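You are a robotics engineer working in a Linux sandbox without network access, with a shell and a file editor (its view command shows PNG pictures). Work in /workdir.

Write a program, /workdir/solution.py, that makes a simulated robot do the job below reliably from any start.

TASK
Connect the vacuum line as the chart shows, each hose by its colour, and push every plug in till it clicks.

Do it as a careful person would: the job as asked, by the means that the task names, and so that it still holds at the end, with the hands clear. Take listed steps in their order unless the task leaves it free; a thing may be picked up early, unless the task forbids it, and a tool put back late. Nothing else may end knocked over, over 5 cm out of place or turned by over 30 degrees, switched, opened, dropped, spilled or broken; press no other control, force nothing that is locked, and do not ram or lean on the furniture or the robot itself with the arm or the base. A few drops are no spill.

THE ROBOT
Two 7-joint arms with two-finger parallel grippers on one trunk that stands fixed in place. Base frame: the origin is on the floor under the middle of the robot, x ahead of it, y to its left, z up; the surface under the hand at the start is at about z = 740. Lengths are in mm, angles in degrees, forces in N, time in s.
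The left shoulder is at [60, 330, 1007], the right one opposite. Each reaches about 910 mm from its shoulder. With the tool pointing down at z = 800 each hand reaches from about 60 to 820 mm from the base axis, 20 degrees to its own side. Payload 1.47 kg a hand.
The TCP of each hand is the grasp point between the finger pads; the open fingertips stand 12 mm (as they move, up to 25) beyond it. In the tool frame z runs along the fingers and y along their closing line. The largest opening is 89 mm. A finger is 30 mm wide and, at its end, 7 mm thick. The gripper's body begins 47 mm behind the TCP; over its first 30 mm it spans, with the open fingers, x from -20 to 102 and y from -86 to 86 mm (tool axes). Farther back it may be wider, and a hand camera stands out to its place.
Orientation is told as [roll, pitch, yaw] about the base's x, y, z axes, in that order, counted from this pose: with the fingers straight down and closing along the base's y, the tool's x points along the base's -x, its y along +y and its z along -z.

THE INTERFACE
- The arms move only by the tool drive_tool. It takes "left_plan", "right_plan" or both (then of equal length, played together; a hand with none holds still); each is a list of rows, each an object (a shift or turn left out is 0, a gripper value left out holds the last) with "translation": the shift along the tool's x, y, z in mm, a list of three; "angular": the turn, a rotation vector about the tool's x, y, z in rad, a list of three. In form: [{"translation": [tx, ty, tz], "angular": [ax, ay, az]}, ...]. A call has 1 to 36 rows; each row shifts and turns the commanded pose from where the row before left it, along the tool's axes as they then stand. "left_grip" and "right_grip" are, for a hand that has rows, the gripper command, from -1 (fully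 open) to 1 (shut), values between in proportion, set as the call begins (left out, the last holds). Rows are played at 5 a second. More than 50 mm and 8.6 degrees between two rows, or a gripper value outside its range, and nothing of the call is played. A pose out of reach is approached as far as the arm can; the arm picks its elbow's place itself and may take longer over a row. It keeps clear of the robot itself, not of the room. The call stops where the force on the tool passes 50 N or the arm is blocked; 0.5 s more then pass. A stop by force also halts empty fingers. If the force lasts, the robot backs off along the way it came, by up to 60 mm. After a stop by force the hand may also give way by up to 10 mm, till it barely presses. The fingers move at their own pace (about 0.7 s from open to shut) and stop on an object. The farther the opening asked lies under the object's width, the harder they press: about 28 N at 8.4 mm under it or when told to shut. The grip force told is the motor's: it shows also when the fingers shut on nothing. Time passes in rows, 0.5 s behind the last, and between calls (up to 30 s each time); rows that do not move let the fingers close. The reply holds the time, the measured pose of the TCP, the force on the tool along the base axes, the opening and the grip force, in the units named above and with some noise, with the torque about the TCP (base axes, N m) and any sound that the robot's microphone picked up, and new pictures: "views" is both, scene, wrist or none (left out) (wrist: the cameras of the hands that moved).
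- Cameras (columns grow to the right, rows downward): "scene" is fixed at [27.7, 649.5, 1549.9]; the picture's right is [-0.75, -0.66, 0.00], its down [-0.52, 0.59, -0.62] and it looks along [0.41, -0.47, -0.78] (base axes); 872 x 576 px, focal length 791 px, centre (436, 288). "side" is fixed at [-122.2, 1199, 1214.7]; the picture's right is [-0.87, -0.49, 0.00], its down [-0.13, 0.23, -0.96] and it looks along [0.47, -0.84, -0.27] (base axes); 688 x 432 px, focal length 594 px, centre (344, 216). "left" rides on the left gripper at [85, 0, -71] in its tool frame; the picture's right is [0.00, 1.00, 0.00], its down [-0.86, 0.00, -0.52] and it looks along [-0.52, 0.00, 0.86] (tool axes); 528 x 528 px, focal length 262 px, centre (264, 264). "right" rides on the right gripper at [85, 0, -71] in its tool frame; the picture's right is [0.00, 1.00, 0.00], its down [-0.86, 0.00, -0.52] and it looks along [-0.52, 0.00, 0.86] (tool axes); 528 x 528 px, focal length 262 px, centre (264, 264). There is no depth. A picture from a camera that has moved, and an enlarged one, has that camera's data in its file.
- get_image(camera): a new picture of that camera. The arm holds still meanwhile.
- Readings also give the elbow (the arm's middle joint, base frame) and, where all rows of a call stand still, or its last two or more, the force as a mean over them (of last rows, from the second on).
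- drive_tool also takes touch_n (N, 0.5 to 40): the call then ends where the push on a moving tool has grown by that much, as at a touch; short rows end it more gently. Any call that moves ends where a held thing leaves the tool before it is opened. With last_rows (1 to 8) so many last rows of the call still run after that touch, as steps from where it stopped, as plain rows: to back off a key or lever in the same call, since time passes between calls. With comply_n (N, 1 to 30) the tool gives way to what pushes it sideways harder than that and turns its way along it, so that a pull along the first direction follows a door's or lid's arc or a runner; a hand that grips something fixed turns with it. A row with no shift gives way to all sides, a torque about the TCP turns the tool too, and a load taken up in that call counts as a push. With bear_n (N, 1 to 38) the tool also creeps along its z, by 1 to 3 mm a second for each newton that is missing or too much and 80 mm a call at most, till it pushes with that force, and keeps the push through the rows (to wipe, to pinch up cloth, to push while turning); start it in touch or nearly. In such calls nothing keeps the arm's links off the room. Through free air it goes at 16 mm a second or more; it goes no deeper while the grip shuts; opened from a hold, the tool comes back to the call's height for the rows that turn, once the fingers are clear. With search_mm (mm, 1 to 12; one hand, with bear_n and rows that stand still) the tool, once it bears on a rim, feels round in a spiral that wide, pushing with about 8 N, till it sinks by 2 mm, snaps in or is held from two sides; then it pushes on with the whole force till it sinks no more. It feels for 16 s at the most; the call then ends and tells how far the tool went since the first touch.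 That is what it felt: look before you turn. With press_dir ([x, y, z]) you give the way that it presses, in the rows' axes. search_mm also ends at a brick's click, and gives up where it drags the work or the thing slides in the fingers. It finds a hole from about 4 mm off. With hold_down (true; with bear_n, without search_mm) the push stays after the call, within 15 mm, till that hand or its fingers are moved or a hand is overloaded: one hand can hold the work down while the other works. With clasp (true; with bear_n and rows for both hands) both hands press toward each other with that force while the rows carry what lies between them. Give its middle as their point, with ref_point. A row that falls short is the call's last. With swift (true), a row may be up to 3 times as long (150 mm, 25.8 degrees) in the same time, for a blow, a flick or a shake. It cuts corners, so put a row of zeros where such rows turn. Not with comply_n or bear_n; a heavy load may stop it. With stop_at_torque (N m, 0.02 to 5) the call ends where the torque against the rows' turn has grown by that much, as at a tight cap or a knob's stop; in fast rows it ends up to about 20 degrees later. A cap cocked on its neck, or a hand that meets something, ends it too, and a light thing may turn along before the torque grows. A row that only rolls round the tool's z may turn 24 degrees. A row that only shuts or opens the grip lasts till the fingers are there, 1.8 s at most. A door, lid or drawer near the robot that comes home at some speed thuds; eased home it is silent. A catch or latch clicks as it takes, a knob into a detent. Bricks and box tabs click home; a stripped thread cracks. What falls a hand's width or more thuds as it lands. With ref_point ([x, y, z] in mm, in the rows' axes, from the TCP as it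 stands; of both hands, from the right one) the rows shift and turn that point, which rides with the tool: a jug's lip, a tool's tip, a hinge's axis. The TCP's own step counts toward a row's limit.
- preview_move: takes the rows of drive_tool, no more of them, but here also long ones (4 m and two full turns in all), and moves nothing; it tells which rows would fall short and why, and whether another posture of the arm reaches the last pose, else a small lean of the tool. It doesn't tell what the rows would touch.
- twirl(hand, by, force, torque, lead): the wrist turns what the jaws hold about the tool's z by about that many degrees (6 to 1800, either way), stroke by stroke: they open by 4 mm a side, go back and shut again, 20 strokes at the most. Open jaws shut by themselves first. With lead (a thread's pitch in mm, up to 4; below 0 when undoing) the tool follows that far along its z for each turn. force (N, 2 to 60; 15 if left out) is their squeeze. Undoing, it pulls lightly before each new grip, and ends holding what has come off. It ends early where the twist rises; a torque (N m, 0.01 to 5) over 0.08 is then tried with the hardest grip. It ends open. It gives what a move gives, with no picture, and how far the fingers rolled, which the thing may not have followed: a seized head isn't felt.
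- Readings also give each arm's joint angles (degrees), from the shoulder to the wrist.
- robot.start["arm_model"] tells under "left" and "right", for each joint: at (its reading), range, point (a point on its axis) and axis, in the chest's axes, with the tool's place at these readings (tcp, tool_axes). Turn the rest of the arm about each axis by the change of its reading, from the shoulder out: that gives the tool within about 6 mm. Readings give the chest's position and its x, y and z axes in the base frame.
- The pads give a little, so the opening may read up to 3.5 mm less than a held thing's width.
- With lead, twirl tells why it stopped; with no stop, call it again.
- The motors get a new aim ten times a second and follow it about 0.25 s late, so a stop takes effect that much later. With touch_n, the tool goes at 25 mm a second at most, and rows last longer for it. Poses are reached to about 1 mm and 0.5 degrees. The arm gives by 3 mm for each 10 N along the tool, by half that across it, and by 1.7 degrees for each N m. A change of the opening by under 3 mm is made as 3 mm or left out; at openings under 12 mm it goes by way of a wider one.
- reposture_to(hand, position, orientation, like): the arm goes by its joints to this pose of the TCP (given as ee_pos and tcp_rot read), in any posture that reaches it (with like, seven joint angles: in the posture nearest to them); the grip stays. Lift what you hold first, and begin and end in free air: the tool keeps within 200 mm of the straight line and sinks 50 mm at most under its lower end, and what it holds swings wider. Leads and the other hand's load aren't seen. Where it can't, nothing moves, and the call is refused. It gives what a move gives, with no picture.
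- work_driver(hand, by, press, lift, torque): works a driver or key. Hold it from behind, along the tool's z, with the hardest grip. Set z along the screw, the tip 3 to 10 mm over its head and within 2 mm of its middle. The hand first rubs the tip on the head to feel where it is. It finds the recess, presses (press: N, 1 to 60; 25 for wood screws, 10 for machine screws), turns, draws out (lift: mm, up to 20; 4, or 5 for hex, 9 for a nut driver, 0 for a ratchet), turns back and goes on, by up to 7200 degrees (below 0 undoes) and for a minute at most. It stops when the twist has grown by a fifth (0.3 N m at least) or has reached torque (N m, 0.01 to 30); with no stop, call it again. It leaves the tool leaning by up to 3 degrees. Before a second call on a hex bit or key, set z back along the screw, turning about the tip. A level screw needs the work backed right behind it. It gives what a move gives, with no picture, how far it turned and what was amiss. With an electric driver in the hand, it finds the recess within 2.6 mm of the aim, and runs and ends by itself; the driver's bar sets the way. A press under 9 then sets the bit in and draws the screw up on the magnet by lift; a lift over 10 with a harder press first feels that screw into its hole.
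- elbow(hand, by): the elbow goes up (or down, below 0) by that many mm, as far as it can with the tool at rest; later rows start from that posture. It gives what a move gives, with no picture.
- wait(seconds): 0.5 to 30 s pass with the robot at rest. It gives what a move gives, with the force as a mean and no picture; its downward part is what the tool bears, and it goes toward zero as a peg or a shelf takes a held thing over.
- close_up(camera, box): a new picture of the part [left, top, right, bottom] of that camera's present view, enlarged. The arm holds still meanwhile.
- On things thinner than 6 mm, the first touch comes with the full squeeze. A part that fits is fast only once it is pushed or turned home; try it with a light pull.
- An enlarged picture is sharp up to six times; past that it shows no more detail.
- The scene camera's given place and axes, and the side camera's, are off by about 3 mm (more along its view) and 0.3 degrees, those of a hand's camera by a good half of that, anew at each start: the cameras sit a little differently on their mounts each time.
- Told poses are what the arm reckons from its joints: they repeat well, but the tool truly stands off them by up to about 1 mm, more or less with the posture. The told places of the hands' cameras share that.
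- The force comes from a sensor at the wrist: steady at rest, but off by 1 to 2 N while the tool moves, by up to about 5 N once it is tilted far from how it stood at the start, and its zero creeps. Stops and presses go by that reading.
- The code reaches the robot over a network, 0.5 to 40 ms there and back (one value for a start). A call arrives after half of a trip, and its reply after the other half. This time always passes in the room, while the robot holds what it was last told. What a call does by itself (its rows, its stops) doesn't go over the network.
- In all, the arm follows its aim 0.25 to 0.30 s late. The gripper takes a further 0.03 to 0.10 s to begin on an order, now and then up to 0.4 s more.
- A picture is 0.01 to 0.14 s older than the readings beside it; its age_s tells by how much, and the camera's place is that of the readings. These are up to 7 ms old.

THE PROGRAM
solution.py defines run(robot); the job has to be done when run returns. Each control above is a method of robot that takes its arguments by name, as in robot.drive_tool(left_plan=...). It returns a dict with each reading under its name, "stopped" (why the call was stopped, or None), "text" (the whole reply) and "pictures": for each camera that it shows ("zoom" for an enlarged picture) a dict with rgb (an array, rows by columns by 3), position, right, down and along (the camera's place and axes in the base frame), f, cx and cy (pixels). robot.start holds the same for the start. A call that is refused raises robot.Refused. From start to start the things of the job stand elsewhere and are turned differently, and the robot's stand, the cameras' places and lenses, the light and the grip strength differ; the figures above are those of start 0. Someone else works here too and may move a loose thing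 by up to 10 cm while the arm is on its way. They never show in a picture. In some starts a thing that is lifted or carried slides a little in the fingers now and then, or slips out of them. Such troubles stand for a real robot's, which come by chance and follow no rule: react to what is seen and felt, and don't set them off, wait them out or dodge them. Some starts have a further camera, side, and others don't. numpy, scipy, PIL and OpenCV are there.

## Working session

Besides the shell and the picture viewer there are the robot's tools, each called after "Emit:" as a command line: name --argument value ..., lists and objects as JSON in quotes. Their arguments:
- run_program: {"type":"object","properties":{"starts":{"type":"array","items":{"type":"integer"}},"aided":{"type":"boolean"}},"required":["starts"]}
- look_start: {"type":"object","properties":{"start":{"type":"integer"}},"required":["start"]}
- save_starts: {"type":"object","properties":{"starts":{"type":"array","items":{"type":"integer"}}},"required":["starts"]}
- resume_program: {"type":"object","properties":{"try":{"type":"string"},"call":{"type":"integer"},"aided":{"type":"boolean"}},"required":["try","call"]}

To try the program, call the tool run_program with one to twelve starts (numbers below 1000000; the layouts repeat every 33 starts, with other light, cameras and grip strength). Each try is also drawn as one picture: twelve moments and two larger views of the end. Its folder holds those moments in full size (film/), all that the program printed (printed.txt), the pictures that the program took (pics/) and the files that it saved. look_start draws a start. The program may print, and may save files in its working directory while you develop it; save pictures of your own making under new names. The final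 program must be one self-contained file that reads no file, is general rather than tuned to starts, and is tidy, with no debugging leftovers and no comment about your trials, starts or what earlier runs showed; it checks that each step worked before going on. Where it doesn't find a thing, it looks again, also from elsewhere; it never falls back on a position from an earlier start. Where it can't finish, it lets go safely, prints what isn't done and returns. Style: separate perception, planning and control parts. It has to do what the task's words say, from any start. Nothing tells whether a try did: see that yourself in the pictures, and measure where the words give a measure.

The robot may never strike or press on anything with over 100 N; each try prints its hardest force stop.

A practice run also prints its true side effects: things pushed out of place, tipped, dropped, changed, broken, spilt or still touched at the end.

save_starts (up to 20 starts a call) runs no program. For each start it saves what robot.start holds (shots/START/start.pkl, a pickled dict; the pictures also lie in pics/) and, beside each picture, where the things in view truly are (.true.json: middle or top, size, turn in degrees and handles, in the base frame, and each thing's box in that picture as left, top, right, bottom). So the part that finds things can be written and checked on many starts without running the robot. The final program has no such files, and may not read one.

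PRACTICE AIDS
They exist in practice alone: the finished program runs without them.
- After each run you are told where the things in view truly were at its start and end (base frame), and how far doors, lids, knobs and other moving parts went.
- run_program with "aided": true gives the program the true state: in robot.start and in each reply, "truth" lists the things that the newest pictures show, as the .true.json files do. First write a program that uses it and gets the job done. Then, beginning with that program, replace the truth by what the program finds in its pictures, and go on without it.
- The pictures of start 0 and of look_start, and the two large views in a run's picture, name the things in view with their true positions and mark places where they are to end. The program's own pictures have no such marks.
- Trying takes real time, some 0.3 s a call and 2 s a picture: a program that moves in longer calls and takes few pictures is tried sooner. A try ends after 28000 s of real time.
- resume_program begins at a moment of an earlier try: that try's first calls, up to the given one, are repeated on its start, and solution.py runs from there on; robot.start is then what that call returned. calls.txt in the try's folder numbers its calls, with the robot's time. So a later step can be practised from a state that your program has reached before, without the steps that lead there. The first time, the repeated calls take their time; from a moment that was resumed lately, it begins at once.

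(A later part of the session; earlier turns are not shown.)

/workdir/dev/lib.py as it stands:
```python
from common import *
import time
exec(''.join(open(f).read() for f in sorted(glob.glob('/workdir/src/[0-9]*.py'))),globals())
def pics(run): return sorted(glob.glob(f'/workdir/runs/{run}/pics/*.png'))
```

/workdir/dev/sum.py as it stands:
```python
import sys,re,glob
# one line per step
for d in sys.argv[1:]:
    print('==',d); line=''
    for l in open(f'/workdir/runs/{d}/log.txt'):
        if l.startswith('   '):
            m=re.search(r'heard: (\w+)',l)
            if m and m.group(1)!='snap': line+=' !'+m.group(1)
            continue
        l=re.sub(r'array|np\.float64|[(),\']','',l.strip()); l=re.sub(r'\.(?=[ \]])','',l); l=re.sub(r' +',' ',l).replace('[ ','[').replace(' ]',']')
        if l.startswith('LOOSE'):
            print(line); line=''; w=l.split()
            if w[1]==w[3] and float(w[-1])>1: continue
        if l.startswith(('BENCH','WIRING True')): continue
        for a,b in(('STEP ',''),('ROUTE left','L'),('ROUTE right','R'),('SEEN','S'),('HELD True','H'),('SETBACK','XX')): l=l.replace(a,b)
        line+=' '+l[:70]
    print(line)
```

```bash
cd /workdir; cat src/80_job.py
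```

```text
class GiveUp(Exception):
    """The job can't go on."""


class Setback(Exception):
    """A step didn't work; the job goes on with empty hands and a new look."""


class Worker:
    """One arm's work down among the hoses."""

    def __init__(self, arm, bench):
        self.arm, self.bench = arm, bench
        self.inward = heading(bench.yaw)
        self.held = None    # the pose of the plug between the fingers, in the tool's frame

    def descend(self, grasp, opening, doubt=4.0):
        """Lower the fingers till they touch. Returns how far over the grasp pose that is, or None."""
        arm = self.arm
        arm.move(grasp.moved(150 * UP), grasp.moved(110 * UP), opening=opening)
        if not arm.is_at(grasp.moved(110 * UP)):
            return None
        for height, step in ((doubt + 3, 5), (-doubt, 1.5)):
            if arm.move(grasp.moved(height * UP), step=step, touch_n=3)["stopped"]:
                return arm.pose.place[2] - grasp.place[2]
        return None

    def withdraw(self):
        """Let go, rise out from between the hoses and open wide. A hose that clings is given slack."""
        arm = self.arm
        arm.grip(RELEASE_OPENING)
        for force in (4, 4, 6, 6, 15):
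            low = arm.pose
            rise = self.bench.top + 125 - low.place[2]
            if rise < 10 or not arm.move(low.moved(rise * UP - 4 * self.inward), step=5, touch_n=force)["stopped"]:
                break
            arm.move(low.moved(8 * UP + 15 * unit(arm.force * [1, 1, 0] - 0.1 * self.inward)), step=5, touch_n=12)
        out, _, height = self.bench.pose.local(arm.pose.place)
        arm.move(arm.pose.moved((HOVER_HEIGHT + 20 - height) * UP - max(out + 100, 0) * self.inward))
        arm.grip(FULL_OPENING)

    def take(self, hold, lean, slack):
        """Close the fingers on a hold, if they come down to within `slack` of the bench."""
        grasp = grasp_pose(self.bench.point(hold.place), hold.yaw + self.bench.yaw, lean, self.bench.top)
        height = self.descend(grasp, hold.opening)
        if height is None or height > slack:
            raise Setback("the fingers did not get down to the bench")
        self.arm.grip(0)
        if not hold.width - 5 < self.arm.opening < hold.width + slack:
            raise Setback("the fingers closed on something else")

    def drag(self, shift):
        """Draw what is held along the bench; where it catches, ease off again."""
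        arm, start = self.arm, self.arm.pose
        shift = self.bench.pose.axes @ [*shift, 0]
        end = start.moved(shift)
        if arm.move(start.moved(4 * UP), end.moved(4 * UP), end.moved(2 * UP), step=5, touch_n=5)["stopped"]:
            arm.move(start.moved(0.7 * (arm.pose.place - start.place)), step=5)

    def look_between_fingers(self):
        """See anew how the plug sits between the fingers, if it still does. Returns the view."""
        arm = self.arm
        view = arm.look_at(arm.pose.apply([-15, 0, 17]), 85)
        plug = find_held_plug(view, arm.pose @ self.held) if arm.holds_plug else None
        if plug is None:
            raise Setback("no plug shows between the fingers")
        self.held = arm.pose.inverse() @ plug
        return view

    def before(self, socket, distance, height=0.0):
        """The tool's pose with the held plug's pin at this distance from a socket."""
        return aiming_pose(self.held, self.bench.rings[socket] - distance * self.inward + height * UP, self.bench.yaw)

    def plug_in(self, hold, lean, way_out, socket):
        """Take a plug, carry it to its socket and push it home. If that fails, lay it back."""
        arm = self.arm
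        self.take(hold, lean, 3)
        self.held = grasp_pose(np.array([-hold.back, 0, 0]), 0, lean, -BODY_RADIUS).inverse()
        self.look_between_fingers()
        over = self.before(socket, STAND_OFF, CARRY_HEIGHT + BODY_RADIUS - SOCKET_HEIGHT)
        passed = [arm.pose.moved(3 * UP)]
        out = passed[0].moved(-way_out * heading(hold.yaw + self.bench.yaw))
        high = out.moved((CARRY_HEIGHT - 3) * UP - max(0.0, (out.place - over.place) @ self.inward) * self.inward)
        try:
            for pose in (out, high, over, self.before(socket, STAND_OFF, -LOOK_DROP)):
                if arm.move(pose, step=5, touch_n=7)["stopped"] or not arm.holds_plug:
                    raise Setback("the plug was caught or lost on the way")
                passed.append(pose)
            self.insert(socket)
        except Setback:
            if arm.opening > HOSE_RADIUS:
                arm.move(passed.pop(), step=4, touch_n=40)
                arm.move(arm.pose, *passed[::-1], step=5, touch_n=7)
            raise

    def aim(self, socket):
        """Bring the pin in line with the socket, by how both show in one picture."""
        arm = self.arm
        for _ in range(3):
            ring = find_ring(self.look_between_fingers(), self.bench.rings[socket], self.bench.yaw)
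            if ring is not None:
                self.bench.rings[socket] = ring
                if arm.is_at(self.before(socket, STAND_OFF, -LOOK_DROP), 6, 5):
                    break
            arm.move(self.before(socket, STAND_OFF + 3, -LOOK_DROP), step=4, touch_n=7)
        arm.move(self.before(socket, 6), step=4, touch_n=7)

    def insert(self, socket):
        """Put the held plug into the socket before it; the second time, feel for the hole."""
        arm = self.arm
        for feel in (False, True):
            self.aim(socket)
            clicks = arm.link.clicks
            arm.move(self.before(socket, -PIN_LENGTH / 2), step=2, touch_n=6)
            if feel and self.gap(socket) > PIN_LENGTH - 3:
                arm.play([{}] * 5, bear_n=10, press_dir=(self.inward @ arm.pose.axes).tolist(), search_mm=5)
            if self.press_home(socket, clicks):
                return
            arm.move(self.before(socket, 6), self.before(socket, STAND_OFF, -LOOK_DROP), step=3, touch_n=40)
        raise Setback("the plug did not click")

    def gap(self, socket):
        """The way that the held plug has still to go."""
        return (self.bench.rings[socket] - self.arm.pose.apply(self.held.place)) @ self.inward

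    def finger_gap(self, socket):
        return (self.bench.rings[socket] - self.arm.pose.apply([-FINGER_WIDTH / 2, 0, FINGERTIP])) @ self.inward

    def press_home(self, socket, clicks):
        """Push till the plug clicks. If its pin is in without a click, take it anew and push harder."""
        arm = self.arm
        for most in (34, 41, 41):
            arm.press(self.inward, most, self.finger_gap(socket) - 0.5, clicks)
            if arm.link.clicks > clicks:
                return True
            self.look_between_fingers()
            if self.gap(socket) > PIN_LENGTH - 5:
                break
            arm.grip(2 * BODY_RADIUS + 7)
            self.grip_in_socket(socket, self.gap(socket), max(LEANS[0], lean_of(arm.pose)))
        return False

    def grip_in_socket(self, socket, gap, lean):
        """Close the fingers on a plug that sticks in its socket but stands out by `gap`."""
        arm = self.arm
        plug = Pose(self.bench.rings[socket] - gap * self.inward, frame(self.bench.yaw))
        grasp = grasp_pose(plug.apply([-BEST_HOLD, 0, 0]), self.bench.yaw, lean, plug.place[2] - BODY_RADIUS - 3)
        if not arm.is_at(grasp, 60, 180):
            arm.move(grasp.moved(120 * UP), grasp.moved(80 * UP), opening=RELEASE_OPENING)
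        arm.move(grasp, step=4, touch_n=5)
        if not arm.is_at(grasp):
            raise Setback("the fingers did not get round the plug")
        arm.grip(0)
        self.held = arm.pose.inverse() @ plug
        self.look_between_fingers()


class Job:
    """The whole job, with both arms."""

    def __init__(self, robot):
        self.link = Link(robot)
        self.arms = {hand: Arm(self.link, hand) for hand in ("left", "right")}
        self.bench = None
        self.wiring = ()
        self.seated = set()
        self.setbacks = Counter()

    # ---- getting to know the place

    def survey(self):
        """Find the sockets, from several places if need be. Returns the views that show them."""
        arms = sorted(self.arms.values(), key=lambda arm: arm.side * arm.pose.place[1])
        earlier = {arm: [arm.lens] for arm in arms}
        for ahead, aside in ((400, 200), (520, 230), (330, 260), (620, 200)):
            views = []
            for arm in arms:
                place = np.array([ahead, aside * arm.side, NOMINAL_BENCH + WATCH_HEIGHT + 20])
                arm.reposture(*relaxed_pose(arm.kinematics, place, 0, 20))
            for arm in arms:
                earlier[arm].append(View(self.link.call("get_image", camera=arm.hand)["pictures"][arm.hand]))
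                offset = camera_offset(earlier[arm], arm.pose, arm.opening)
                if offset is not None:
                    arm.camera_offset = offset
                size = arm.lens.rgb.shape[0]
                views += [arm.zoom((column, 0.44 * size), 0.53 * size) for column in (0, size)]
            rough = find_bench(views)
            self.bench = rough and find_bench(views, rough.yaw)
            if self.bench and len(self.bench.rings) == SOCKET_COUNT:
                return views
        raise GiveUp("the sockets were not all found")

    def read_wiring(self):
        for hand, place, lean in (("left", (-40, 40, 340), 40), ("right", (-40, -40, 340), 40),
                                  ("left", (-80, 200, 300), 50), ("right", (-80, -200, 300), 50)):
            arm = self.arms[hand]
            self.make_way(arm, [self.bench.pose.apply(place)])
            arm.reposture(*relaxed_pose(arm.kinematics, self.bench.pose.apply(place), self.bench.yaw, lean))
            diagram = find_diagram(arm.look())
            for shift in (2, 0, -2) if diagram else ():
                middles, size = diagram
                view = arm.zoom(middles.mean(0) + [shift * size, 0], 12 * size)
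                enlarged = find_diagram(view)
                self.wiring = enlarged and read_chart(view, *enlarged)
                if self.wiring:
                    return
        raise GiveUp("the chart could not be read")

    def touch_bench(self, views):
        """Feel the bench's height at a bare spot and place the sockets anew with it."""
        plans = self.overview()
        depth = bench_depth(plans)
        arm, plan = self.arms["left"], plans[0]
        bare = np.minimum(ndimage.distance_transform_edt(plan.labels == BARE), 70)
        away = np.linalg.norm((plan.places - self.bench.pose.local(arm.pose.place)[:2]) * [4, 1], axis=2)
        spot = self.bench.point(plan.places.reshape(-1, 2)[(bare - away / 8).argmax()], 0)
        above, joints = relaxed_pose(arm.kinematics, spot + HOVER_HEIGHT * UP, self.bench.yaw, LEANS[0])
        self.make_way(arm, [spot])
        arm.reposture(above, joints)
        worker = Worker(arm, self.bench)
        height = worker.descend(grasp_pose(spot, yaw_of(-above.axes[:, 0]), LEANS[0], self.bench.top), 26, doubt=15)
        worker.withdraw()
        if height is None:
            raise GiveUp("the bench top was not felt")
        self.bench = find_bench(views, self.bench.yaw, self.bench.top + height)
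        self.bench.depth = depth

    # ---- looking

    def watch(self, arm, aside):
        place = self.bench.point([-165, arm.side * aside], WATCH_HEIGHT)
        return arm.reposture(*relaxed_pose(arm.kinematics, place, self.bench.yaw))

    def watch_with_both(self, aside):
        for arm in sorted(self.arms.values(), key=lambda arm: arm.side * self.bench.pose.local(arm.pose.place)[1]):
            self.watch(arm, aside)

    def make_way(self, arm, places):
        """Put the other hand well aside of the places where this one is to work."""
        other = next(other for other in self.arms.values() if other is not arm)
        self.watch(other, np.clip(330 + max(other.side * self.bench.pose.local(places)[:, 1]), WATCH_POSTS[0], 500))

    def overview(self, aside=WATCH_POSTS[0], closely=False):
        self.watch_with_both(aside)
        return [Map(view, self.bench) for arm in self.arms.values()
                for view in (arm.look_closely() if closely else [arm.look()])]

    def sockets_of(self, colour):
        return {socket for socket, wanted in enumerate(self.wiring) if wanted == colour}

    def find_loose_plugs(self):
        """The plugs that are still to go in. If some don't show clearly, look again from elsewhere."""
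        sightings = {colour: [] for colour in set(self.wiring) if self.sockets_of(colour) - self.seated}
        for aside in WATCH_POSTS:
            plans = self.overview(aside, closely=aside != WATCH_POSTS[0])
            plugs = []
            for colour, seen in sightings.items():
                sockets = self.sockets_of(colour)
                seen += [plug for plan in plans for plug in find_plugs(plan, colour)
                         if not any(plug.is_in(socket) for socket in sockets & self.seated)]
                plugs += distinct(seen)[:len(sockets - self.seated)]
            clear = [plug for plug in plugs if plug.score > CLEAR_PLUG]
            if len(clear) + len(self.seated) == SOCKET_COUNT:
                break
        return clear or plugs

    def look_down(self, arm, plug):
        """The plug as the hand over it sees it now."""
        view = arm.zoom((arm.lens.centre[0], 0), 0.57 * arm.lens.rgb.shape[0])
        for seen in find_plugs(Map(view, self.bench), plug.colour):
            if np.linalg.norm(seen.along(-BODY_LENGTH / 2) - plug.along(-BODY_LENGTH / 2)) < 25:
                return Access(seen, self.wiring, self.seated)
        raise Setback("the plug is no longer where it was seen")

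    def gap_at(self, arm, socket):
        """How far the plug in a socket stands out, as this hand sees it; None if no plug shows there."""
        ring = self.bench.rings[socket]
        return plug_gap(arm.look_at(ring - BODY_LENGTH / 2 * heading(self.bench.yaw), 130), ring, self.bench.yaw)

    def inspect(self, sockets):
        """Strike those sockets off the done ones whose plug isn't home. Returns those where it is half in."""
        gaps = dict.fromkeys(sockets)
        for aside in WATCH_POSTS:
            self.watch_with_both(aside)
            for socket in [socket for socket, gap in gaps.items() if gap is None or gap > FLUSH]:
                arm = min(self.arms.values(), key=lambda arm: np.linalg.norm(arm.pose.place - self.bench.rings[socket]))
                gap = self.gap_at(arm, socket)
                gaps[socket] = gaps[socket] if gap is None else gap
            doubtful = {socket for socket, gap in gaps.items() if gap is None or gap > FLUSH}
            if not doubtful & self.seated:
                break
        self.seated -= doubtful
        return [socket for socket, gap in gaps.items() if gap is not None and socket not in self.seated]

    # ---- steps

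    def hover(self, leans, start, start_yaw, goal, goal_yaw):
        """Bring the hand that suits this carry over its start (in the bench's frame). Returns it and its lean."""
        bench = self.bench
        start = bench.point(start)
        for route in plan_routes({hand: arm.kinematics for hand, arm in self.arms.items()}, bench, leans,
                                 start, start_yaw + bench.yaw, goal, goal_yaw + bench.yaw):
            arm = self.arms[route.hand]
            self.make_way(arm, [start, goal, route.hover.place])
            if arm.reposture(route.hover, route.joints):
                return Worker(arm, bench), route.lean
        raise Setback("no hand reaches the plug")

    def pull_free(self, arm, access, step):
        """Draw a plug along the bench to where it lies free and no hose will come to cover it."""
        others = [socket for socket in range(SOCKET_COUNT) if socket not in self.seated and socket != step.socket]

        def shadow(place):
            return step.aside * max((shadow_of(self.bench.row, self.wiring, other, place) for other in others), default=0)

        if np.linalg.norm(access.plug.plan.eye[:2] - access.plug.place) < 100:
            arm.move(arm.pose.moved(-60 * heading(access.plug.yaw + self.bench.yaw)))
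            access = self.look_down(arm, access.plug)
        pull = access.best_pull(shadow)
        if pull is None:
            raise Setback("there is no place to take the hose")
        hold, shift = pull
        worker, lean = self.hover(hold.leans, hold.place, hold.yaw, self.bench.point(hold.place + shift), hold.yaw)
        worker.take(hold, lean, 8)
        worker.drag(shift)

    def connect(self, step):
        """Put one plug in, or draw it free if it can't be taken for that."""
        bench, plug = self.bench, step.plug
        leans = safe_leans(plug.along(-BEST_HOLD - 4), plug.yaw, bench.row[sorted(self.seated)]) or LEANS
        goal = bench.rings[step.socket] - BEST_HOLD * heading(bench.yaw)
        worker, least = self.hover(leans, plug.along(-BEST_HOLD), plug.yaw, goal, 0)
        access = self.look_down(worker.arm, plug)
        hold = access.push_hold()
        if step.aside or hold is None:
            self.pull_free(worker.arm, access, step)
        else:
            lean = next((lean for lean in hold.leans if lean >= least), hold.leans[-1])
            worker.plug_in(hold, lean, access.way_out(), step.socket)
            self.seated.add(step.socket)

    def press_again(self, socket):
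        """Push home a plug that sticks half in its socket."""
        place = np.array([-BODY_LENGTH, self.bench.row[socket]])
        worker, lean = self.hover(LEANS, place, 0, self.bench.point(place + [10, 0], SOCKET_HEIGHT), 0)
        gap = self.gap_at(worker.arm, socket)
        if gap is None:
            raise Setback("no plug shows in the socket")
        worker.grip_in_socket(socket, gap, lean)
        if not worker.press_home(socket, self.link.clicks):
            worker.arm.move(worker.before(socket, STAND_OFF + 10), step=3, touch_n=40)
            worker.insert(socket)
        self.seated.add(socket)

    def clear_hands(self):
        for arm in self.arms.values():
            if self.bench and (arm.pose.place[2] < self.bench.top + HOVER_HEIGHT - 30 or arm.opening < FULL_OPENING - 10):
                Worker(arm, self.bench).withdraw()

    def run(self):
        views = self.survey()
        self.read_wiring()
        self.touch_bench(views)
        failed = []
        for _ in range(MOST_STEPS):
            doubted = range(SOCKET_COUNT) if len(self.seated) == SOCKET_COUNT else failed
            half_in = self.inspect(doubted) if doubted else []
            if len(self.seated) == SOCKET_COUNT:
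                return
            if half_in:
                socket, action = half_in[0], partial(self.press_again, half_in[0])
            else:
                plugs = self.find_loose_plugs()
                if not plugs:
                    raise GiveUp("a plug was not found")
                step = next_step(plugs, self.wiring, self.seated, self.setbacks)
                socket, action = step.socket, partial(self.connect, step)
            try:
                action()
                failed = []
            except (Setback, self.link.robot.Refused):
                failed = [socket]
            self.setbacks[socket] += 1 if failed else 0.3
            self.clear_hands()
        raise GiveUp("too many steps went wrong")


def run(robot):
    job = Job(robot)
    try:
        job.run()
    except (GiveUp, robot.Refused) as reason:
        missing = [str(socket + 1) for socket in range(SOCKET_COUNT) if socket not in job.seated]
        print(f"Not done: {reason}. Sockets, counted from the left, with no plug home: {', '.join(missing)}.")
        job.clear_hands()
```

```bash
cd /workdir; cat src/00_head.py src/30_plugs.py src/70_control.py
```

```text
"""Connect the vacuum line: every hose goes, by its colour, into the sockets that the chart gives it.

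Lengths are in mm, angles in degrees, forces in N, places in the robot's base frame.
"""
from collections import Counter
from dataclasses import dataclass
from functools import partial
from itertools import product

import cv2
import numpy as np
from scipy import ndimage
from scipy.optimize import least_squares
from scipy.spatial.transform import Rotation

COLOURS = ("black", "white", "green", "red", "blue")
BLACK, WHITE, GREEN, RED, BLUE, BRASS, BARE, UNSEEN = range(8)
SOCKET_COUNT = 2 * len(COLOURS)
UP = np.array([0.0, 0.0, 1.0])

# A plug is measured along its axis from its shoulder, the face of the body that carries the pin.
BODY_LENGTH = 30.0
BODY_RADIUS = 8.3
PIN_LENGTH = 16.0
PIN_RADIUS = 3.8
BOOT_LENGTH = 10.0
BOOT_RADII = (5.2, 3.7)
HOSE_RADIUS = 3.0

RING_OUTER = 10.5
RING_INNER = 6.0
SOCKET_HEIGHT = 39.5
NOMINAL_BENCH = 740.0

FINGER_WIDTH = 30.0
FINGER_THICKNESS = 7.0
FULL_OPENING = 89.0


def heading(yaw):
    """The level unit vector at this angle from straight ahead."""
    return np.array([np.cos(np.radians(yaw)), np.sin(np.radians(yaw)), 0.0])


def yaw_of(vector):
    return float(np.degrees(np.arctan2(vector[1], vector[0])))


def wrap(angle):
    return (angle + 180.0) % 360.0 - 180.0


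def unit(vectors):
    return vectors / np.linalg.norm(vectors, axis=-1, keepdims=True)


def frame(yaw, pitch=0.0):
    """Axes (as columns) whose x points along the yaw and is raised by the pitch."""
    return Rotation.from_euler("xyz", [0.0, -pitch, yaw], degrees=True).as_matrix()


FINGERS_DOWN = np.diag([-1.0, 1.0, -1.0])


@dataclass
class Pose:
    """A place with three axes (the columns of a rotation matrix)."""
    place: np.ndarray
    axes: np.ndarray

    def apply(self, points):
        return np.asarray(points, float) @ self.axes.T + self.place

    def local(self, points):
        return (np.asarray(points, float) - self.place) @ self.axes

    def inverse(self):
        return Pose(-self.place @ self.axes, self.axes.T)

    def moved(self, shift):
        return Pose(self.place + shift, self.axes)

    def __matmul__(self, other):
        return Pose(self.apply(other.place), self.axes @ other.axes)


def tool_pose(place, yaw, lean=0.0):
    """The tool with its camera trailing, heading along the yaw, the fingers leaning forward."""
    return Pose(np.array(place, float), frame(yaw, lean) @ FINGERS_DOWN)


def lean_of(tool):
    return np.degrees(np.arcsin(-tool.axes[2, 0]))


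LINE_STEP = 4.0         # between the points of a traced hose
CLEAR_PLUG = 0.95       # the score of a plug that shows beyond doubt


def classify(rgb, bench_colour):
    """The label of each pixel. Tints are taken against the bench's own, so light and shade drop out."""
    ratios = rgb / bench_colour
    light = ratios.mean(2)
    red, green, blue = np.moveaxis(ratios, 2, 0) / (light + 0.04)
    plain = (abs(blue - red) < 0.08) & (abs(green - red) < 0.06) & (light > 0.4)
    shade = light / ((smooth(light * plain, 10) + 0.01) / (smooth(plain, 10) + 0.01))
    greyness = np.clip(blue - red, 0, 0.25)
    tests = {RED: red - np.maximum(green, blue) > 0.25 + np.maximum(green - blue, 0),
             BRASS: np.minimum(red, green) - blue > 0.25,
             BLUE: blue - np.maximum(red, green) > 0.45,
             GREEN: green - np.maximum(red, blue) > 0.13,
             BLACK: shade < 0.42 + 1.6 * greyness,
             WHITE: shade > 1.4 - 2.4 * greyness}
    labels = np.select(list(tests.values()), list(tests), BARE).astype(np.uint8)
    solid = sum(cv2.morphologyEx((labels == label).astype(np.uint8), cv2.MORPH_OPEN, np.ones((3, 3)))
                for label in range(UNSEEN))
    return labels[tuple(ndimage.distance_transform_edt(solid == 0, return_distances=False, return_indices=True))]


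class Map:
    """One view redrawn from above and labelled, at a pixel per mm. Its places are in the bench's frame."""
    CORNER = np.array([-420, -620])
    SHAPE = (422, 1240)

    def __init__(self, view, bench):
        self.view, self.bench = view, bench
        self.eye = bench.pose.local(view.camera.place)
        self.places = np.moveaxis(np.indices(self.SHAPE), 0, 2) + self.CORNER
        points = bench.pose.apply(np.dstack([self.places, np.full(self.SHAPE, BODY_RADIUS)]))
        seen = view.shows(points) & (self.places[..., 0] < 0) & (self.places[..., 0] > -bench.depth)
        sharp = smooth(view.rgb, max(0.3, 0.4 * view.focal / self.eye[2]))
        self.rgb = cv2.remap(sharp, view.project(points).astype(np.float32), None, cv2.INTER_LINEAR)
        open_bench = seen & (abs(self.places[..., 0] + 150) < 130)
        self.labels = np.full(self.SHAPE, UNSEEN, np.uint8)
        if open_bench.any():
            window = ndimage.find_objects(seen.astype(int))[0]
            self.labels[window] = classify(self.rgb[window], np.median(self.rgb[open_bench], 0))
            self.labels[~seen] = UNSEEN

    def at(self, image, places):
        cells = np.clip(np.rint(places - self.CORNER).astype(int), 0, np.array(self.SHAPE) - 1)
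        return image[cells[..., 0], cells[..., 1]]

    def lowered(self, place, height):
        """Where a thing shows that is at this height over the place."""
        return self.eye[:2] + (place - self.eye[:2]) * (self.eye[2] - BODY_RADIUS) / (self.eye[2] - height)

    def raised(self, mask, height):
        """Where the things in the mask stand if they are at this height over the bench."""
        scale = (self.eye[2] - height) / (self.eye[2] - BODY_RADIUS)
        row, column = (self.eye[:2] - self.CORNER) * (1 - scale)
        return cv2.warpAffine(mask.astype(np.uint8), np.array([[scale, 0, column], [0, scale, row]]), self.SHAPE[::-1]) > 0


def bench_depth(plans):
    """How far the bench top reaches from the panels: up to where most of a map's row gets darker."""
    light = np.hstack([plan.rgb.mean(2) for plan in plans])
    seen = np.hstack([plan.labels != UNSEEN for plan in plans])
    both = seen[:-6] & seen[6:]
    share = (both & (light[:-6] < 0.85 * light[6:])).sum(1) / (both.sum(1) + 50)
    return -(share.argmax() + 6.0 + Map.CORNER[0]) if share.max() > 0.3 else np.inf


def patch(along, across, step=3.0):
    """Points that cover a rectangle given by its two spans."""
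    axes = [np.linspace(low, high, int((high - low) / step + 1.5)) for low, high in (along, across)]
    return np.stack(np.meshgrid(*axes), -1).reshape(-1, 2)


def laid(points, places, yaws):
    """Flat points turned by each of the yaws and put at each of the places."""
    angles = np.radians(np.asarray(yaws, float))[..., None]
    turned = [points[:, 0] * np.cos(angles) - points[:, 1] * np.sin(angles),
              points[:, 0] * np.sin(angles) + points[:, 1] * np.cos(angles)]
    return np.stack(turned, -1) + np.asarray(places, float)[..., None, :]


@dataclass(eq=False)
class Plug:
    """A loose plug in the map that shows it: the place of its shoulder and the way it points."""
    plan: Map
    colour: int
    place: np.ndarray
    yaw: float
    score: float = 0.0

    def along(self, distance):
        return self.place + np.multiply.outer(distance, heading(self.yaw)[:2])

    def is_in(self, socket):
        """Whether this is rather the sight of a plug that sticks in the socket."""
        rear = self.plan.lowered([-BODY_LENGTH - 4, self.plan.bench.row[socket]], SOCKET_HEIGHT)
        return np.linalg.norm(self.along(-BODY_LENGTH) - rear) < 14 and abs(self.yaw) < 30


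def plug_pattern(colour):
    """A plug seen from above: points about its body's middle, and what each label there says for a plug."""
    end = BODY_LENGTH / 2
    parts = [(patch((1 - end, end - 1), (-7.5, 7.5)), {colour: 1.0, BARE: -1.5, BRASS: -0.5}),
             (patch((end + 3, end + PIN_LENGTH - 2), (-2, 2), 2), {BRASS: 0.35, BARE: -0.3, colour: -0.35}),
             (-patch((end + 3, end + BOOT_LENGTH - 1), (-2, 2), 2), {BLACK: 0.2, BARE: -0.3, BRASS: -0.3}),
             (-patch((end + BOOT_LENGTH + 3, end + BOOT_LENGTH + 20), (-1, 1), 2), {colour: 0.25, BARE: -0.2})]
    for side in (-1, 1):
        parts.append((patch((-end, end), (11, 15)) * [1, side], {colour: -0.4}))
        parts += [(patch((end + 3, end + 12), (6, 9)) * [way, side], {colour: -0.25}) for way in (-1, 1)]
    votes = [np.tile([vote.get(label, 0) / len(points) for label in range(UNSEEN + 1)], (len(points), 1))
             for points, vote in parts]
    return np.concatenate([points for points, _ in parts]), np.concatenate(votes)


def fit_plug(plan, colour, middle):
    """The plug of this colour that best fits the map with its body near `middle`."""
    points, votes = plug_pattern(colour)
    yaw = 0.0
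    for reach, step, turn, turn_step in ((12, 3, 180, 10), (3, 1, 8, 2), (1, 0.5, 2, 1)):
        places = middle + patch((-reach, reach), (-reach, reach), step)
        yaws = yaw + np.arange(-turn, turn + 0.1, turn_step)
        scores = votes[np.arange(len(points)), plan.at(plan.labels, laid(points, places[:, None], yaws))].sum(-1)
        best = np.nonzero(scores >= scores.max() - (0.02 if step < 3 else 0))
        middle, yaw = (places[best[0]].mean(0), yaws[best[1]].mean()) if step < 3 else (places[best[0][0]], yaws[best[1][0]])
    return Plug(plan, colour, middle + BODY_LENGTH / 2 * heading(yaw)[:2], wrap(yaw), scores.max())


def find_plugs(plan, colour):
    """The loose plugs of one colour in a map, the clearest first."""
    own = plan.labels == colour
    bulk = smooth(own, 6) - smooth(own, 20)
    peaks = np.argwhere((bulk > 0.25) & (bulk == ndimage.maximum_filter(bulk, 19)))
    peaks = peaks[np.argsort(-bulk[tuple(peaks.T)])][:12]
    plugs = [fit_plug(plan, colour, peak + Map.CORNER) for peak in peaks]
    return distinct([plug for plug in plugs if plug.score > 0.55])


def distinct(plugs):
    """Of sightings at one place, only the clearest."""
    kept = []
    for plug in sorted(plugs, key=lambda plug: -plug.score):
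        middle = plug.along(-BODY_LENGTH / 2)
        if all(np.linalg.norm(other.along(np.linspace(-BODY_LENGTH - 10, 10, 12)) - middle, axis=1).min() > 13
               for other in kept):
            kept.append(plug)
    return kept


def trace_hose(plug, length=160.0):
    """The middle line of a plug and its hose as far as it shows: points from the shoulder backward."""
    plan = plug.plan
    support = smooth((plan.labels == plug.colour) * 1.0 - (plan.labels == BARE), 1.5)
    turns = np.arange(-12.0, 13.0, 3.0)
    lines = plug.along(-np.arange(LINE_STEP / 2, BODY_LENGTH + BOOT_LENGTH, LINE_STEP))[None]
    known = lines.shape[1]
    yaws, scores = np.array([plug.yaw + 180]), np.zeros(1)
    for _ in range(int(length / LINE_STEP)):
        yaws = np.add.outer(yaws, turns).ravel()
        lines = lines.repeat(len(turns), 0)
        ends = laid(np.array([[LINE_STEP, 0]]), lines[:, -1], yaws)
        scores = np.subtract.outer(scores, (turns / 20) ** 2).ravel() + plan.at(support, ends[:, 0])
        order = np.argsort(-scores)
        states = np.column_stack([ends[:, 0] // 1.5, yaws // 3])[order]
        kept = order[np.sort(np.unique(states, axis=0, return_index=True)[1])[:200]]
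        lines, yaws, scores = np.hstack([lines, ends])[kept], yaws[kept], scores[kept]
    return lines[0, :known + np.cumsum(np.r_[0, plan.at(support, lines[0, known:]) - 0.15]).argmax()]


def free_room(plug, line, raised_colours):
    """For each place of the plug's map, the way to the nearest thing other than this plug and its hose.

    It is negative inside a thing. Hoses of the raised colours hang from a socket, so they may
    be anywhere along the line of sight up to the socket's height.
    """
    plan = plug.plan

    def near(points, radius):
        cells = np.rint(points - Map.CORNER).astype(np.int32)[:, ::-1]
        return cv2.polylines(np.zeros(Map.SHAPE, np.uint8), [cells], False, 1, int(2 * radius)) > 0

    labels = plan.labels.copy()
    body = near(plug.along([-3, 3 - BODY_LENGTH]), BODY_RADIUS + 6)
    labels[(labels == plug.colour) & (body | near(line, HOSE_RADIUS + 4))] = BARE
    labels[(labels == BLACK) & near(plug.along([-BODY_LENGTH, -BODY_LENGTH - BOOT_LENGTH]), 9)] = BARE
    labels[(labels == BRASS) & near(plug.along([0, PIN_LENGTH]), PIN_RADIUS + 4)] = BARE
    _, blobs, stats, _ = cv2.connectedComponentsWithStats((labels != BARE).astype(np.uint8))
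    taken = (labels != BARE) & (stats[blobs, cv2.CC_STAT_AREA] > 70)
    hanging = taken & np.isin(labels, raised_colours)
    for height, reach in ((19, 200), (30, 150), (SOCKET_HEIGHT, 110)):
        taken |= plan.raised(hanging, height) & (plan.places[..., 0] > -reach)
    outside, inside = (cv2.distanceTransform(mask.astype(np.uint8), cv2.DIST_L2, 5) for mask in (~taken, taken))
    return outside - inside


# ======================================================================================
# Control
# ======================================================================================

class Link:
    """The robot with its newest readings and a count of the sounds heard."""

    def __init__(self, robot):
        self.robot = robot
        self.readings = dict(robot.start)
        self.sounds = Counter()

    @property
    def clicks(self):
        return self.sounds["snap"] + self.sounds["click"]

    def call(self, control, **arguments):
        reply = getattr(self.robot, control)(**arguments)
        self.readings.update(reply)
        for line in reply["text"].splitlines():
            if line.startswith("heard"):
                self.sounds.update(sound for sound in ("snap", "click", "pop") if sound in line)
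        return reply


def rows_between(pose, targets, step):
    """The rows that lead straight from pose to pose, by at most `step` each."""
    rows = []
    for target in targets:
        shift = target.place - pose.place
        turn = Rotation.from_matrix(pose.axes.T @ target.axes).as_rotvec()
        count = int(max(np.linalg.norm(shift) / step, np.degrees(np.linalg.norm(turn)) / 7)) + 1
        for row in range(count):
            axes = pose.axes @ Rotation.from_rotvec(turn * row / count).as_matrix()
            rows.append({"translation": (shift @ axes / count).tolist(), "angular": (turn / count).tolist()})
        pose = target
    return rows


class Arm:
    """One arm with its gripper and camera."""
    STIFFNESS = 3.3     # N per mm, about the most that the arm has in any posture

    def __init__(self, link, hand):
        self.link = link
        self.hand = hand
        start = link.robot.start
        chest = Pose(np.array(start["chest position"], float), np.array(start["chest axes"], float).T)
        self.kinematics = Kinematics(start["arm_model"][hand], chest)
        self.side = np.sign(self.kinematics.shoulder[1])
        self.camera_offset = np.zeros(3)
        self.lens = self.look()
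        self.mount = self.pose.inverse() @ self.lens.camera

    def reading(self, name):
        return np.array(self.link.readings[f"{self.hand}_{name}"], float)

    @property
    def pose(self):
        turn = Rotation.from_euler("xyz", self.reading("tcp_rot"), degrees=True).as_matrix()
        return Pose(self.reading("ee_pos"), turn @ FINGERS_DOWN)

    @property
    def opening(self):
        return float(self.reading("gripper_width"))

    @property
    def force(self):
        return self.reading("wrist_force")

    @property
    def holds_plug(self):
        return abs(self.opening - 2 * BODY_RADIUS) < 3

    def look(self):
        return View(self.link.call("get_image", camera=self.hand)["pictures"][self.hand], self.camera_offset)

    def zoom(self, pixel, width):
        """An enlarged view of the square about a pixel."""
        size = self.lens.rgb.shape[0]
        half = int(np.clip(width, size / 6, size) / 2)
        middle = np.clip(np.round(pixel), half, size - half).astype(int)
        reply = self.link.call("close_up", camera=self.hand, box=np.r_[middle - half, middle + half].tolist())
        return View(reply["pictures"]["zoom"], self.camera_offset)

    def look_at(self, point, width):
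        """An enlarged view that spans `width` at the point."""
        local = self.lens.camera.apply((self.pose @ self.mount).local(point))
        return self.zoom(self.lens.project(local), width * self.lens.scale(local))

    def look_closely(self):
        """Two enlarged views that cover all that the fingers leave free."""
        size = self.lens.rgb.shape[0]
        return [self.zoom((column, 0), 0.6 * size) for column in (0, size)]

    def play(self, rows, opening=None, **options):
        if opening is not None:
            options[f"{self.hand}_grip"] = float(np.clip(1 - 2 * opening / FULL_OPENING, -1, 1))
        return self.link.call("drive_tool", **{f"{self.hand}_plan": rows}, **options)

    def move(self, *targets, step=40.0, **options):
        """Go straight from pose to pose, by at most `step` a row."""
        rows = rows_between(self.pose, targets, step)
        for first in range(0, len(rows), 36):
            reply = self.play(rows[first:first + 36], **options)
            if reply["stopped"]:
                break
        return reply

    def press(self, direction, most, way, clicks):
        """Push harder and harder, up to `most`, till there is one more click or the tool has gone `way`.

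        The arm bends aside under the load, which would wedge a plug, so each step also takes
        out the side forces and the tilt. It ends with the load taken off.
        """
        start = aim = self.pose
        rest = self.force
        for force in np.minimum(np.linspace(0.6, 1.15, 10), 1) * most:
            clicked = self.link.clicks > clicks
            shift = (force * direction + self.force - rest) / self.STIFFNESS
            shift -= max(0.0, shift @ direction - 5) * direction
            tilt = Rotation.from_matrix(start.axes @ self.pose.axes.T).as_rotvec()
            last, aim = aim, Pose(aim.place + shift, Rotation.from_rotvec(0.7 * tilt).as_matrix() @ aim.axes)
            if self.play(rows_between(last, [aim], 3))["stopped"]:
                return
            if clicked or (self.pose.place - start.place) @ direction > way:
                break
        self.play(rows_between(aim, [self.pose], 6))

    def is_at(self, target, distance=4.0, angle=3.0):
        turn = Rotation.from_matrix(self.pose.axes.T @ target.axes).magnitude()
        return np.linalg.norm(self.pose.place - target.place) < distance and np.degrees(turn) < angle

    def grip(self, opening):
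        return self.play([{}], opening)

    def reposture(self, target, joints):
        """Go by the joints to a pose in free air; False if the arm can't."""
        if joints is None:
            return False
        if self.is_at(target) and abs(self.reading("joint angles") - joints).max() < 15:
            return True
        orientation = Rotation.from_matrix(target.axes @ FINGERS_DOWN).as_euler("xyz", degrees=True)
        try:
            self.link.call("reposture_to", hand=self.hand, position=target.place.tolist(),
                           orientation=orientation.tolist(), like=joints.tolist())
        except self.link.robot.Refused:
            return False
        return self.is_at(target)
```

```bash
cd /workdir; python3 dev/sum.py 013_start49 | cut -c1-220; cat dev/hooks.py dev/hooks2.py; cat dev/data.py dev/pv.py
```

```text
== 013_start49

 0 #29 black [-73 365] -26 -> 0 L 8 S 1.8 [0.5 -0.7 -0] -1 90 hold 22.0 70.0 8 out 0.0 PUSH True [1.3 -0.2 -0.7]
 1 #56 black [-114 235] -35 -> 1 L 8 S 1.8 [0.4 -0.6 -0] 0 90 hold 22.0 75.3 8 out 0.0 PUSH True [0.1 -0.1 -0.2]
 2 #86 white [-101 44] -45 -> 2 L 8 S 1.8 [0 -0.3 -0] 0 90 hold 22.0 24.0 8 out 0.0 PUSH True [-0.2 -0.2 0.5]
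 3 #117 red [-30 96] -26 -> 3 R 8 S 1.8 [0.4 0.3 -0] 0 90 hold 22.0 35.0 8 out 0.0 PUSH True [1.1 -0 0.1]
 4 #148 blue [-109 -380] -8 -> 9 R 8 S 1.8 [1.1 0.7 -0] -1 90 hold 22.0 67.6 8 out 0.0 PUSH True [-0.2 -0.1 -0]
 5 #176 red [-72 -11] -25 -> 6 R 8 S 1.8 [0.4 1 -0] 1 90 hold 22.0 59.2 8 out 0.0 PUSH True [0.1 -0.1 0.2]
 6 #206 green [-116 -94] 34 -> 5 L 8 S 1.8 [1.7 -0.5 -0] 0 90 hold 22.0 17.4 8 out 5.0 PUSH True [1.3 -0 -0.5]
 7 #237 white [-183 -16] -68 -> 4 R 8 S 1.63 [-0.2 0.1 -0] 0 90 hold None out 36.0 S 1.62 [-0.1 -0 -0] -1 90 hold None out 36.0 PULL 74.0 [-206 49] -73 5.4 [-37 57] R 8
 8 #257 white [-219 33] -74 -> 4 R 8 S 1.8 [-0.5 1 -0] 0 90 hold 22.0 21.2 8 out 0.0 PUSH True [-0.9 0.2 0.6]
 9 #290 blue [-25 -205] -6 -> 7 L 8 S 1.8 [0.3 0.3 -1] 0 87 hold None out 0.0 S 1.67 [1.7 0.9 -1] 2 87 hold None out 0.0 PULL 154.0 [-174 -226] 35 5.0 [-26 -31] L 8
 10 #309 blue [-21 -217] -13 -> 7 R 8 S 1.8 [0.3 1 -1] 0 87 hold None out 5.0 S 1.69 [1.7 1.5 -1] 1 87 hold None out 24.0 PULL 150.0 [-166 -227] 35 5.8 [-26 -30] L 8
 11 #328 blue [-29 -229] -20 -> 7 R 8 S 1.8 [0.3 1.4 -1] 1 86 hold None out 0.0 S 1.71 [1.7 0.9 -1] 1 86 hold None out 16.0 PULL 146.0 [-169 -228] 34 4.4 [-26 -30] L 8
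 12 #347 blue [-32 -237] -21 -> 7 R 8 S 1.8 [1.1 1 -1] 0 86 hold None out 0.0 S 1.72 [2.1 0.7 -1] -1 86 hold None out 14.0 PULL 146.0 [-170 -230] 35 5.6 [-26 -31] L 8
 13 #366 blue [-33 -240] -22 -> 7 R 8 S 1.8 [0.5 1.4 -1] 1 86 hold None out 0.0 S 1.71 [1.9 0.7 -1] -1 86 hold None out 12.0 PULL 146.0 [-171 -230] 33 5.6 [-27 -30] L 8
 14 #385 blue [-33 -242] -25 -> 7 R 8 S 1.8 [0.6 1.5 -1] 0 86 hold None out 0.0 S 1.69 [1.9 1.8 -1] 0 86 hold None out 12.0 PULL 146.0 [-171 -231] 34 6.4 [-26 -30] L 8
 15 #404 blue [-34 -242] -23 -> 7 R 8 S 1.8 [0.5 0.3 -1] 0 86 hold None out 0.0 S 1.71 [1.8 0.7 -1] -1 86 hold None out 13.0 PULL 146.0 [-170 -230] 30 4.4 [-28 -28] L 8
 16 #423 blue [-47 -247] -29 -> 7 R 8 S 1.8 [0.7 1.8 -1] 1 86 hold None out 0.0 S 1.77 [1.3 1.2 -1] 0 86 hold None out 0.0 PULL 142.0 [-178 -231] 37 5.8 [-32 -24] L 8
 17 #442 blue [-30 -238] -22 -> 7 R 8 S 1.8 [0.4 0.6 -1] 0 86 hold None out 0.0 S 1.66 [1.7 0.6 -1] -1 86 hold None out 15.0 PULL 146.0 [-169 -231] 35 5.4 [-26 -30] L 8
 18 #461 green [-2 -213] 5 -> 8 L 8 S 1.48 [0.8 -0.7 -0] 1 90 hold None out 26.0 S 1.45 [1.4 -2 -0] -2 90 hold None out 27.0 PULL 18.0 [-21 -216] 4 -0.3 [-30 26] L 8
 19 #480 green [-1 -185] 15 -> 8 L 13 S 1.45 [0.5 -0.9 -0] -1 90 hold None out 29.0 S 1.43 [1.2 -0.5 -0] 0 90 hold None out 29.0 PULL 26.0 [-26 -194] 16 -2.0 [-35 19] L 13
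 20 #499 green [2 -165] 26 -> 8 L 8 S 1.3 [0.6 0 -0] 1 91 hold None out 34.0 S 1.27 [1.2 -0 -0] 0 91 hold None out 35.0 PULL 174.0 [-160 -193] -41 7.8 [-18 9] R 8
 21 #518 green [-3 -169] 21 -> 8 L 18 S 1.52 [1.3 -0.5 -0] 1 90 hold None out 26.0 S 1.5 [1.9 -0.9 -0] -1 90 hold None out 26.0 PULL 174.0 [-169 -191] -45 5.0 [-10 17] R 8
 22 #537 green [-1 -164] 22 -> 8 L 8 S 1.43 [1.8 -0.7 -0] 0 90 hold None out 29.0 S 1.42 [1.9 -1.2 -0] 0 90 hold None out 30.0 PULL 174.0 [-165 -192] -43 6.2 [-15 14] R 8
 23 #556 green [-2 -164] 24 -> 8 L 23 S 1.5 [0.5 0.2 -0] 1 90 hold None out 27.0 S 1.43 [1.7 -0.2 -0] 0 90 hold None out 28.0 PULL 174.0 [-166 -192] -42 8.0 [-15 13] R 8
 24 #575 green [-3 -164] 22 -> 8 L 23 S 1.52 [0.7 0.4 -0] 1 90 hold None out 26.0 S 1.47 [2.1 0.5 -0] 1 90 hold None out 27.0 PULL 174.0 [-167 -191] -44 6.6 [-14 14] R 8
 25 #594 green [-2 -164] 23 -> 8 L 23 S 1.47 [0.9 0 -0] 1 90 hold None out 27.0 S 1.43 [1.6 0.3 -0] 1 90 hold None out 28.0 PULL 170.0 [-164 -194] -39 5.0 [-12 16] R 8
 26 #613 green [-1 -166] 22 -> 8 L 8 S 1.43 [1.3 -1.1 -0] -1 90 hold None out 29.0 S 1.42 [1.9 -0.9 -0] -2 90 hold None out 29.0 PULL 170.0 [-163 -193] -40 5.0 [-12 16] R 8
 27 #632 green [-0 -166] 24 -> 8 L 8 S 1.43 [0.9 -1.1 -0] 0 90 hold None out 30.0 S 1.42 [1.3 -1.1 -0] 0 90 hold None out 30.0 PULL 170.0 [-162 -193] -37 5.0 [-12 16] R 8
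 28 #651 green [-1 -164] 24 -> 8 L 8 S 1.43 [2.3 0.1 -0] 0 90 hold None out 30.0 S 1.42 [2.4 -0.5 -0] 0 90 hold None out 30.0 PULL 170.0 [-162 -193] -37 4.4 [-12 16] R 8
 29 #670 blue [-20 -200] -2 -> 7 L 8 S 1.8 [1.1 0.5 -0] 1 87 hold None out 8.0 S 1.69 [2.1 0.4 -0] 1 87 hold None out 9.0 PULL 150.0 [-164 -223] 34 6.4 [-18 -36] L 8
 30 #689 blue [-36 -231] -14 -> 7 R 8 S 1.8 [1 0.2 -0] 0 88 hold None out 0.0 S 1.74 [1 1 -0] 0 88 hold None out 11.0 PULL 142.0 [-174 -234] 37 5.4 [-25 -31] L 8
 31 #708 blue [-18 -228] -15 -> 7 R 8 S 1.8 [0.4 0.2 -0] 0 88 hold None out 9.0 S 1.7 [1.9 0.7 -0] 2 88 hold None out 27.0 PULL 150.0 [-163 -230] 29 6.4 [-20 -34] L 8 END real 1156
# ---------------- development hooks (not part of the final program)
import pickle as _pickle, time as _time, inspect as _inspect
np.set_printoptions(precision=1, suppress=True, linewidth=220)
_T0=_time.time(); META=[]; NCALL=[0]
def log(*a): print(*a, file=open('log.txt','a'))
_call=Link.call
def _logged(self, control, **kw):
    who='/'.join(f.function for f in _inspect.stack(0)[1:7][::-1] if f.function not in ('play','move','look','look_at','zoom','look_closely','grip','_w','<listcomp>','<genexpr>','<dictcomp>'))[-40:]
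    try: r=_call(self, control, **kw)
    except self.robot.Refused as e:
        log('   REFUSED',control,who,str(e)[:300]); raise
    NCALL[0]+=1
    R=self.readings
    if control in('get_image','close_up'):
        h=kw['camera']
        META.append(dict(n=NCALL[0],who=who,kw=kw,truth=r.get('truth'),time=R['time'],note=dict(NOTE),**{k:R.get(f'{h}_{k}') for k in('ee_pos','tcp_rot','gripper_width')}))
        _pickle.dump(META,open('meta.pkl','wb'))
        log(f'   #{NCALL[0]} pic{len(META)-1}',h,who)
    else:
        h=kw.get('hand') or ('left' if 'left_plan' in kw else 'right')
        ex=[l[:150] for l in r['text'].split('\n') if not l.startswith(('left_','right_','chest','time','left joints','right joints'))]
        log(f'   #{NCALL[0]} t={R["time"]}',control[:3],h[0],who.split('/')[-1],np.array(R[h+'_ee_pos']),np.array(R[h+'_tcp_rot']),'F',np.array(R[h+'_wrist_force']),'w',R[h+'_gripper_width'],R[h+'_finger_force'],'q',np.round(R[h+'_joint angles']).astype(int),'e',np.round(R[h+'_elbow']).astype(int),*ex)
    return r
Link.call=_logged
NOTE={}
# step-level logging
def _tp(truth):
    out=[]
    for t in truth or []:
        if 'plug' in t['name']:
            y=wrap(t['yaw']+90); y=y if abs(y)<100 else wrap(y+180)
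            out.append((COLOURS.index(t['name'].split()[0]),np.array(t['centre'])+12*heading(y),y,t['tilt']))
    return out
def _near(link,c,p):
    l=[x for x in _tp(link.readings.get('truth')) if x[0]==c]
    return min(l,key=lambda x:np.linalg.norm(x[1]-p)) if l else None
def _wrap(cls,name,after=None,before=None):
    f=getattr(cls,name)
    def _w(*a,**k):
        if before: before(*a,**k)
        try: r=f(*a,**k)
        except Setback as e:
            if name in('connect','press_again'): log('SETBACK',e)
            raise
        if after: after(r,*a,**k)
        return r
    setattr(cls,name,_w)
def _bench(r,j,*a):
    b=j.bench; NOTE['bench']=(b.rings.copy(),b.yaw,b.top,b.depth)
    for h,x in j.arms.items(): NOTE['off_'+h]=x.camera_offset
    t=_tp(j.link.robot.start.get('truth'))
    log('BENCH',b.pose.place,round(b.yaw,1),b.depth,'true top',t and np.median([x[1][2] for x in t])-8.3,[x.camera_offset for x in j.arms.values()])
_wrap(Job,'survey',_bench); _wrap(Job,'touch_bench',_bench)
_wrap(Job,'read_wiring',lambda r,j:log('WIRING',j.wiring==(0,0,1,3,1,2,3,4,2,4),'pics',sum('read_wiring' in m['who'] for m in META)))
def _seats(j): NOTE.update(seated={k:j.bench.rings[k].copy() for k in j.seated})
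_wrap(Job,'find_loose_plugs',lambda r,j:log('LOOSE',len(r),'of',10-len(j.seated),'min score',round(min([p.score for p in r],default=0),2)),_seats)
def _st(j,s):
    NOTE.update(colour=s.plug.colour,socket=s.socket,step=NOTE.get('step',-1)+1,plug=(s.plug.place,s.plug.yaw)); log(f'STEP {NOTE["step"]} #{NCALL[0]}',COLOURS[s.plug.colour],s.plug.place.round(),round(s.plug.yaw),'->',s.socket,'ASIDE'*s.aside)
_wrap(Job,'connect',lambda r,j,s:_seats(j),_st)
_wrap(Job,'press_again',None,lambda j,s:(NOTE.update(colour=j.wiring[s],socket=s),log(f'STEP x #{NCALL[0]} again{s}')))
_wrap(Job,'hover',lambda r,*a:log('ROUTE',r[0].arm.hand,r[1]))
def _ld(r,j,arm,plug):
    p=j.bench.point(r.plug.place); q=_near(j.link,plug.colour,p); h=r.push_hold()
    log('SEEN',round(r.plug.score,2),q and ((p-q[1])@frame(q[2]),round(r.plug.yaw+j.bench.yaw-q[2]),q[3]),'hold',h and (h.back,round(float(h.room),1),h.leans[0]),'out',r.way_out())
_wrap(Job,'look_down',_ld)
_wrap(Access,'best_pull',lambda r,*a:log('PULL',r and (r[0].back,r[0].place.round(),round(r[0].yaw),round(float(r[0].room),1),r[1].round())))
_FS=[0]
_fpp=fit_plug_pose
def fit_plug_pose(*a,**k):
    r=_fpp(*a,**k); _FS[0]=r[1]; return r
def _ch(r,w):
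    arm=w.arm; ex=Pose(*NOTE['held']); q=_near(arm.link,NOTE['colour'],arm.pose.place); P=arm.pose@w.held
    pitch=np.degrees(np.arcsin(P.axes[2,0])); d=ex.local(w.held.place)
    e=q and np.r_[-P.local(q[1]),pitch-q[3]+90]
    odd=_FS[0]<0.45 or abs(d).max()>3.5 or abs(pitch)>6 or (q and abs(e).max()>4.5)
    log('HELD' if odd else '   held',round(_FS[0],2),d,round(pitch),'err',e)
_wrap(Worker,'look_between_fingers',_ch,lambda w:NOTE.update(held=(w.held.place,w.held.axes)))
_fr=find_ring
def find_ring(v,g,y):
    r=_fr(v,g,y); log('RING none' if r is None else f'   ring {(r-g)@frame(y)}'); return r
_wrap(Worker,'press_home',lambda r,w,s,c:log('PUSH',r,((w.arm.pose@w.held).place-w.bench.rings[s])@frame(w.bench.yaw)))
_wrap(Worker,'grip_in_socket',None,lambda w,s,gap,lean:log('REGRIP',round(gap,1)))
_wrap(Job,'gap_at',lambda r,j,arm,s:log('INSPECT' if (s in j.seated)!=(r is not None and r<3.5) else '   gap',s,r and round(r,1),round(_FS[0],2)))
_run=run
def run(robot):
    try: _run(robot)
    except Exception:
        import traceback; log(traceback.format_exc()); print(traceback.format_exc()[-600:])
    log('END real',round(_time.time()-_T0))
from lib import *
def runpics(run):
    M=pickle.load(open(f'/workdir/runs/{run}/meta.pkl','rb')); F=[f for f in pics(run) if not os.path.basename(f).startswith('000_')]
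    F.sort(key=lambda f:int(os.path.basename(f).split('_')[0]))
    for m,f in zip(M,F): m['file']=f
    return M
def view_of(m): return View(load(m['file']),m['note'].get('off_'+m['kw']['camera'],np.zeros(3)))
def true_plugs(truth):
    out=[]
    for t in truth or []:
        if 'plug' in t['name']:
            y=wrap(t['yaw']+90); y=y if abs(y)<100 else wrap(y+180)
            out.append((t['name'].split()[0],np.array(t['centre'])+12*heading(y),y,t['tilt']))
    return out
from data import *
# pv.py size cols run:n,n,n run:n ...  (n = my call number; nearest picture at or after it)
size=int(sys.argv[1]); cols=int(sys.argv[2]); ims=[];L=[]
for a in sys.argv[3:]:
    run,ns=a.split(':'); M=runpics(run)
    for n in ns.split(','):
        m=next(m for m in M if m['n']>=int(n)); ims.append(cv2.resize(cv2.imread(m['file']),(size,size),interpolation=cv2.INTER_AREA)); L.append(run[9:]+':'+str(m['n']))
cv2.imwrite('../view/m.png',mont(ims,cols,L))
```

```bash
cd /workdir/dev; python3 pv.py 520 3 013_start49:27,237,290,293,312,426,464,483,540
```

```text
(no output)
```

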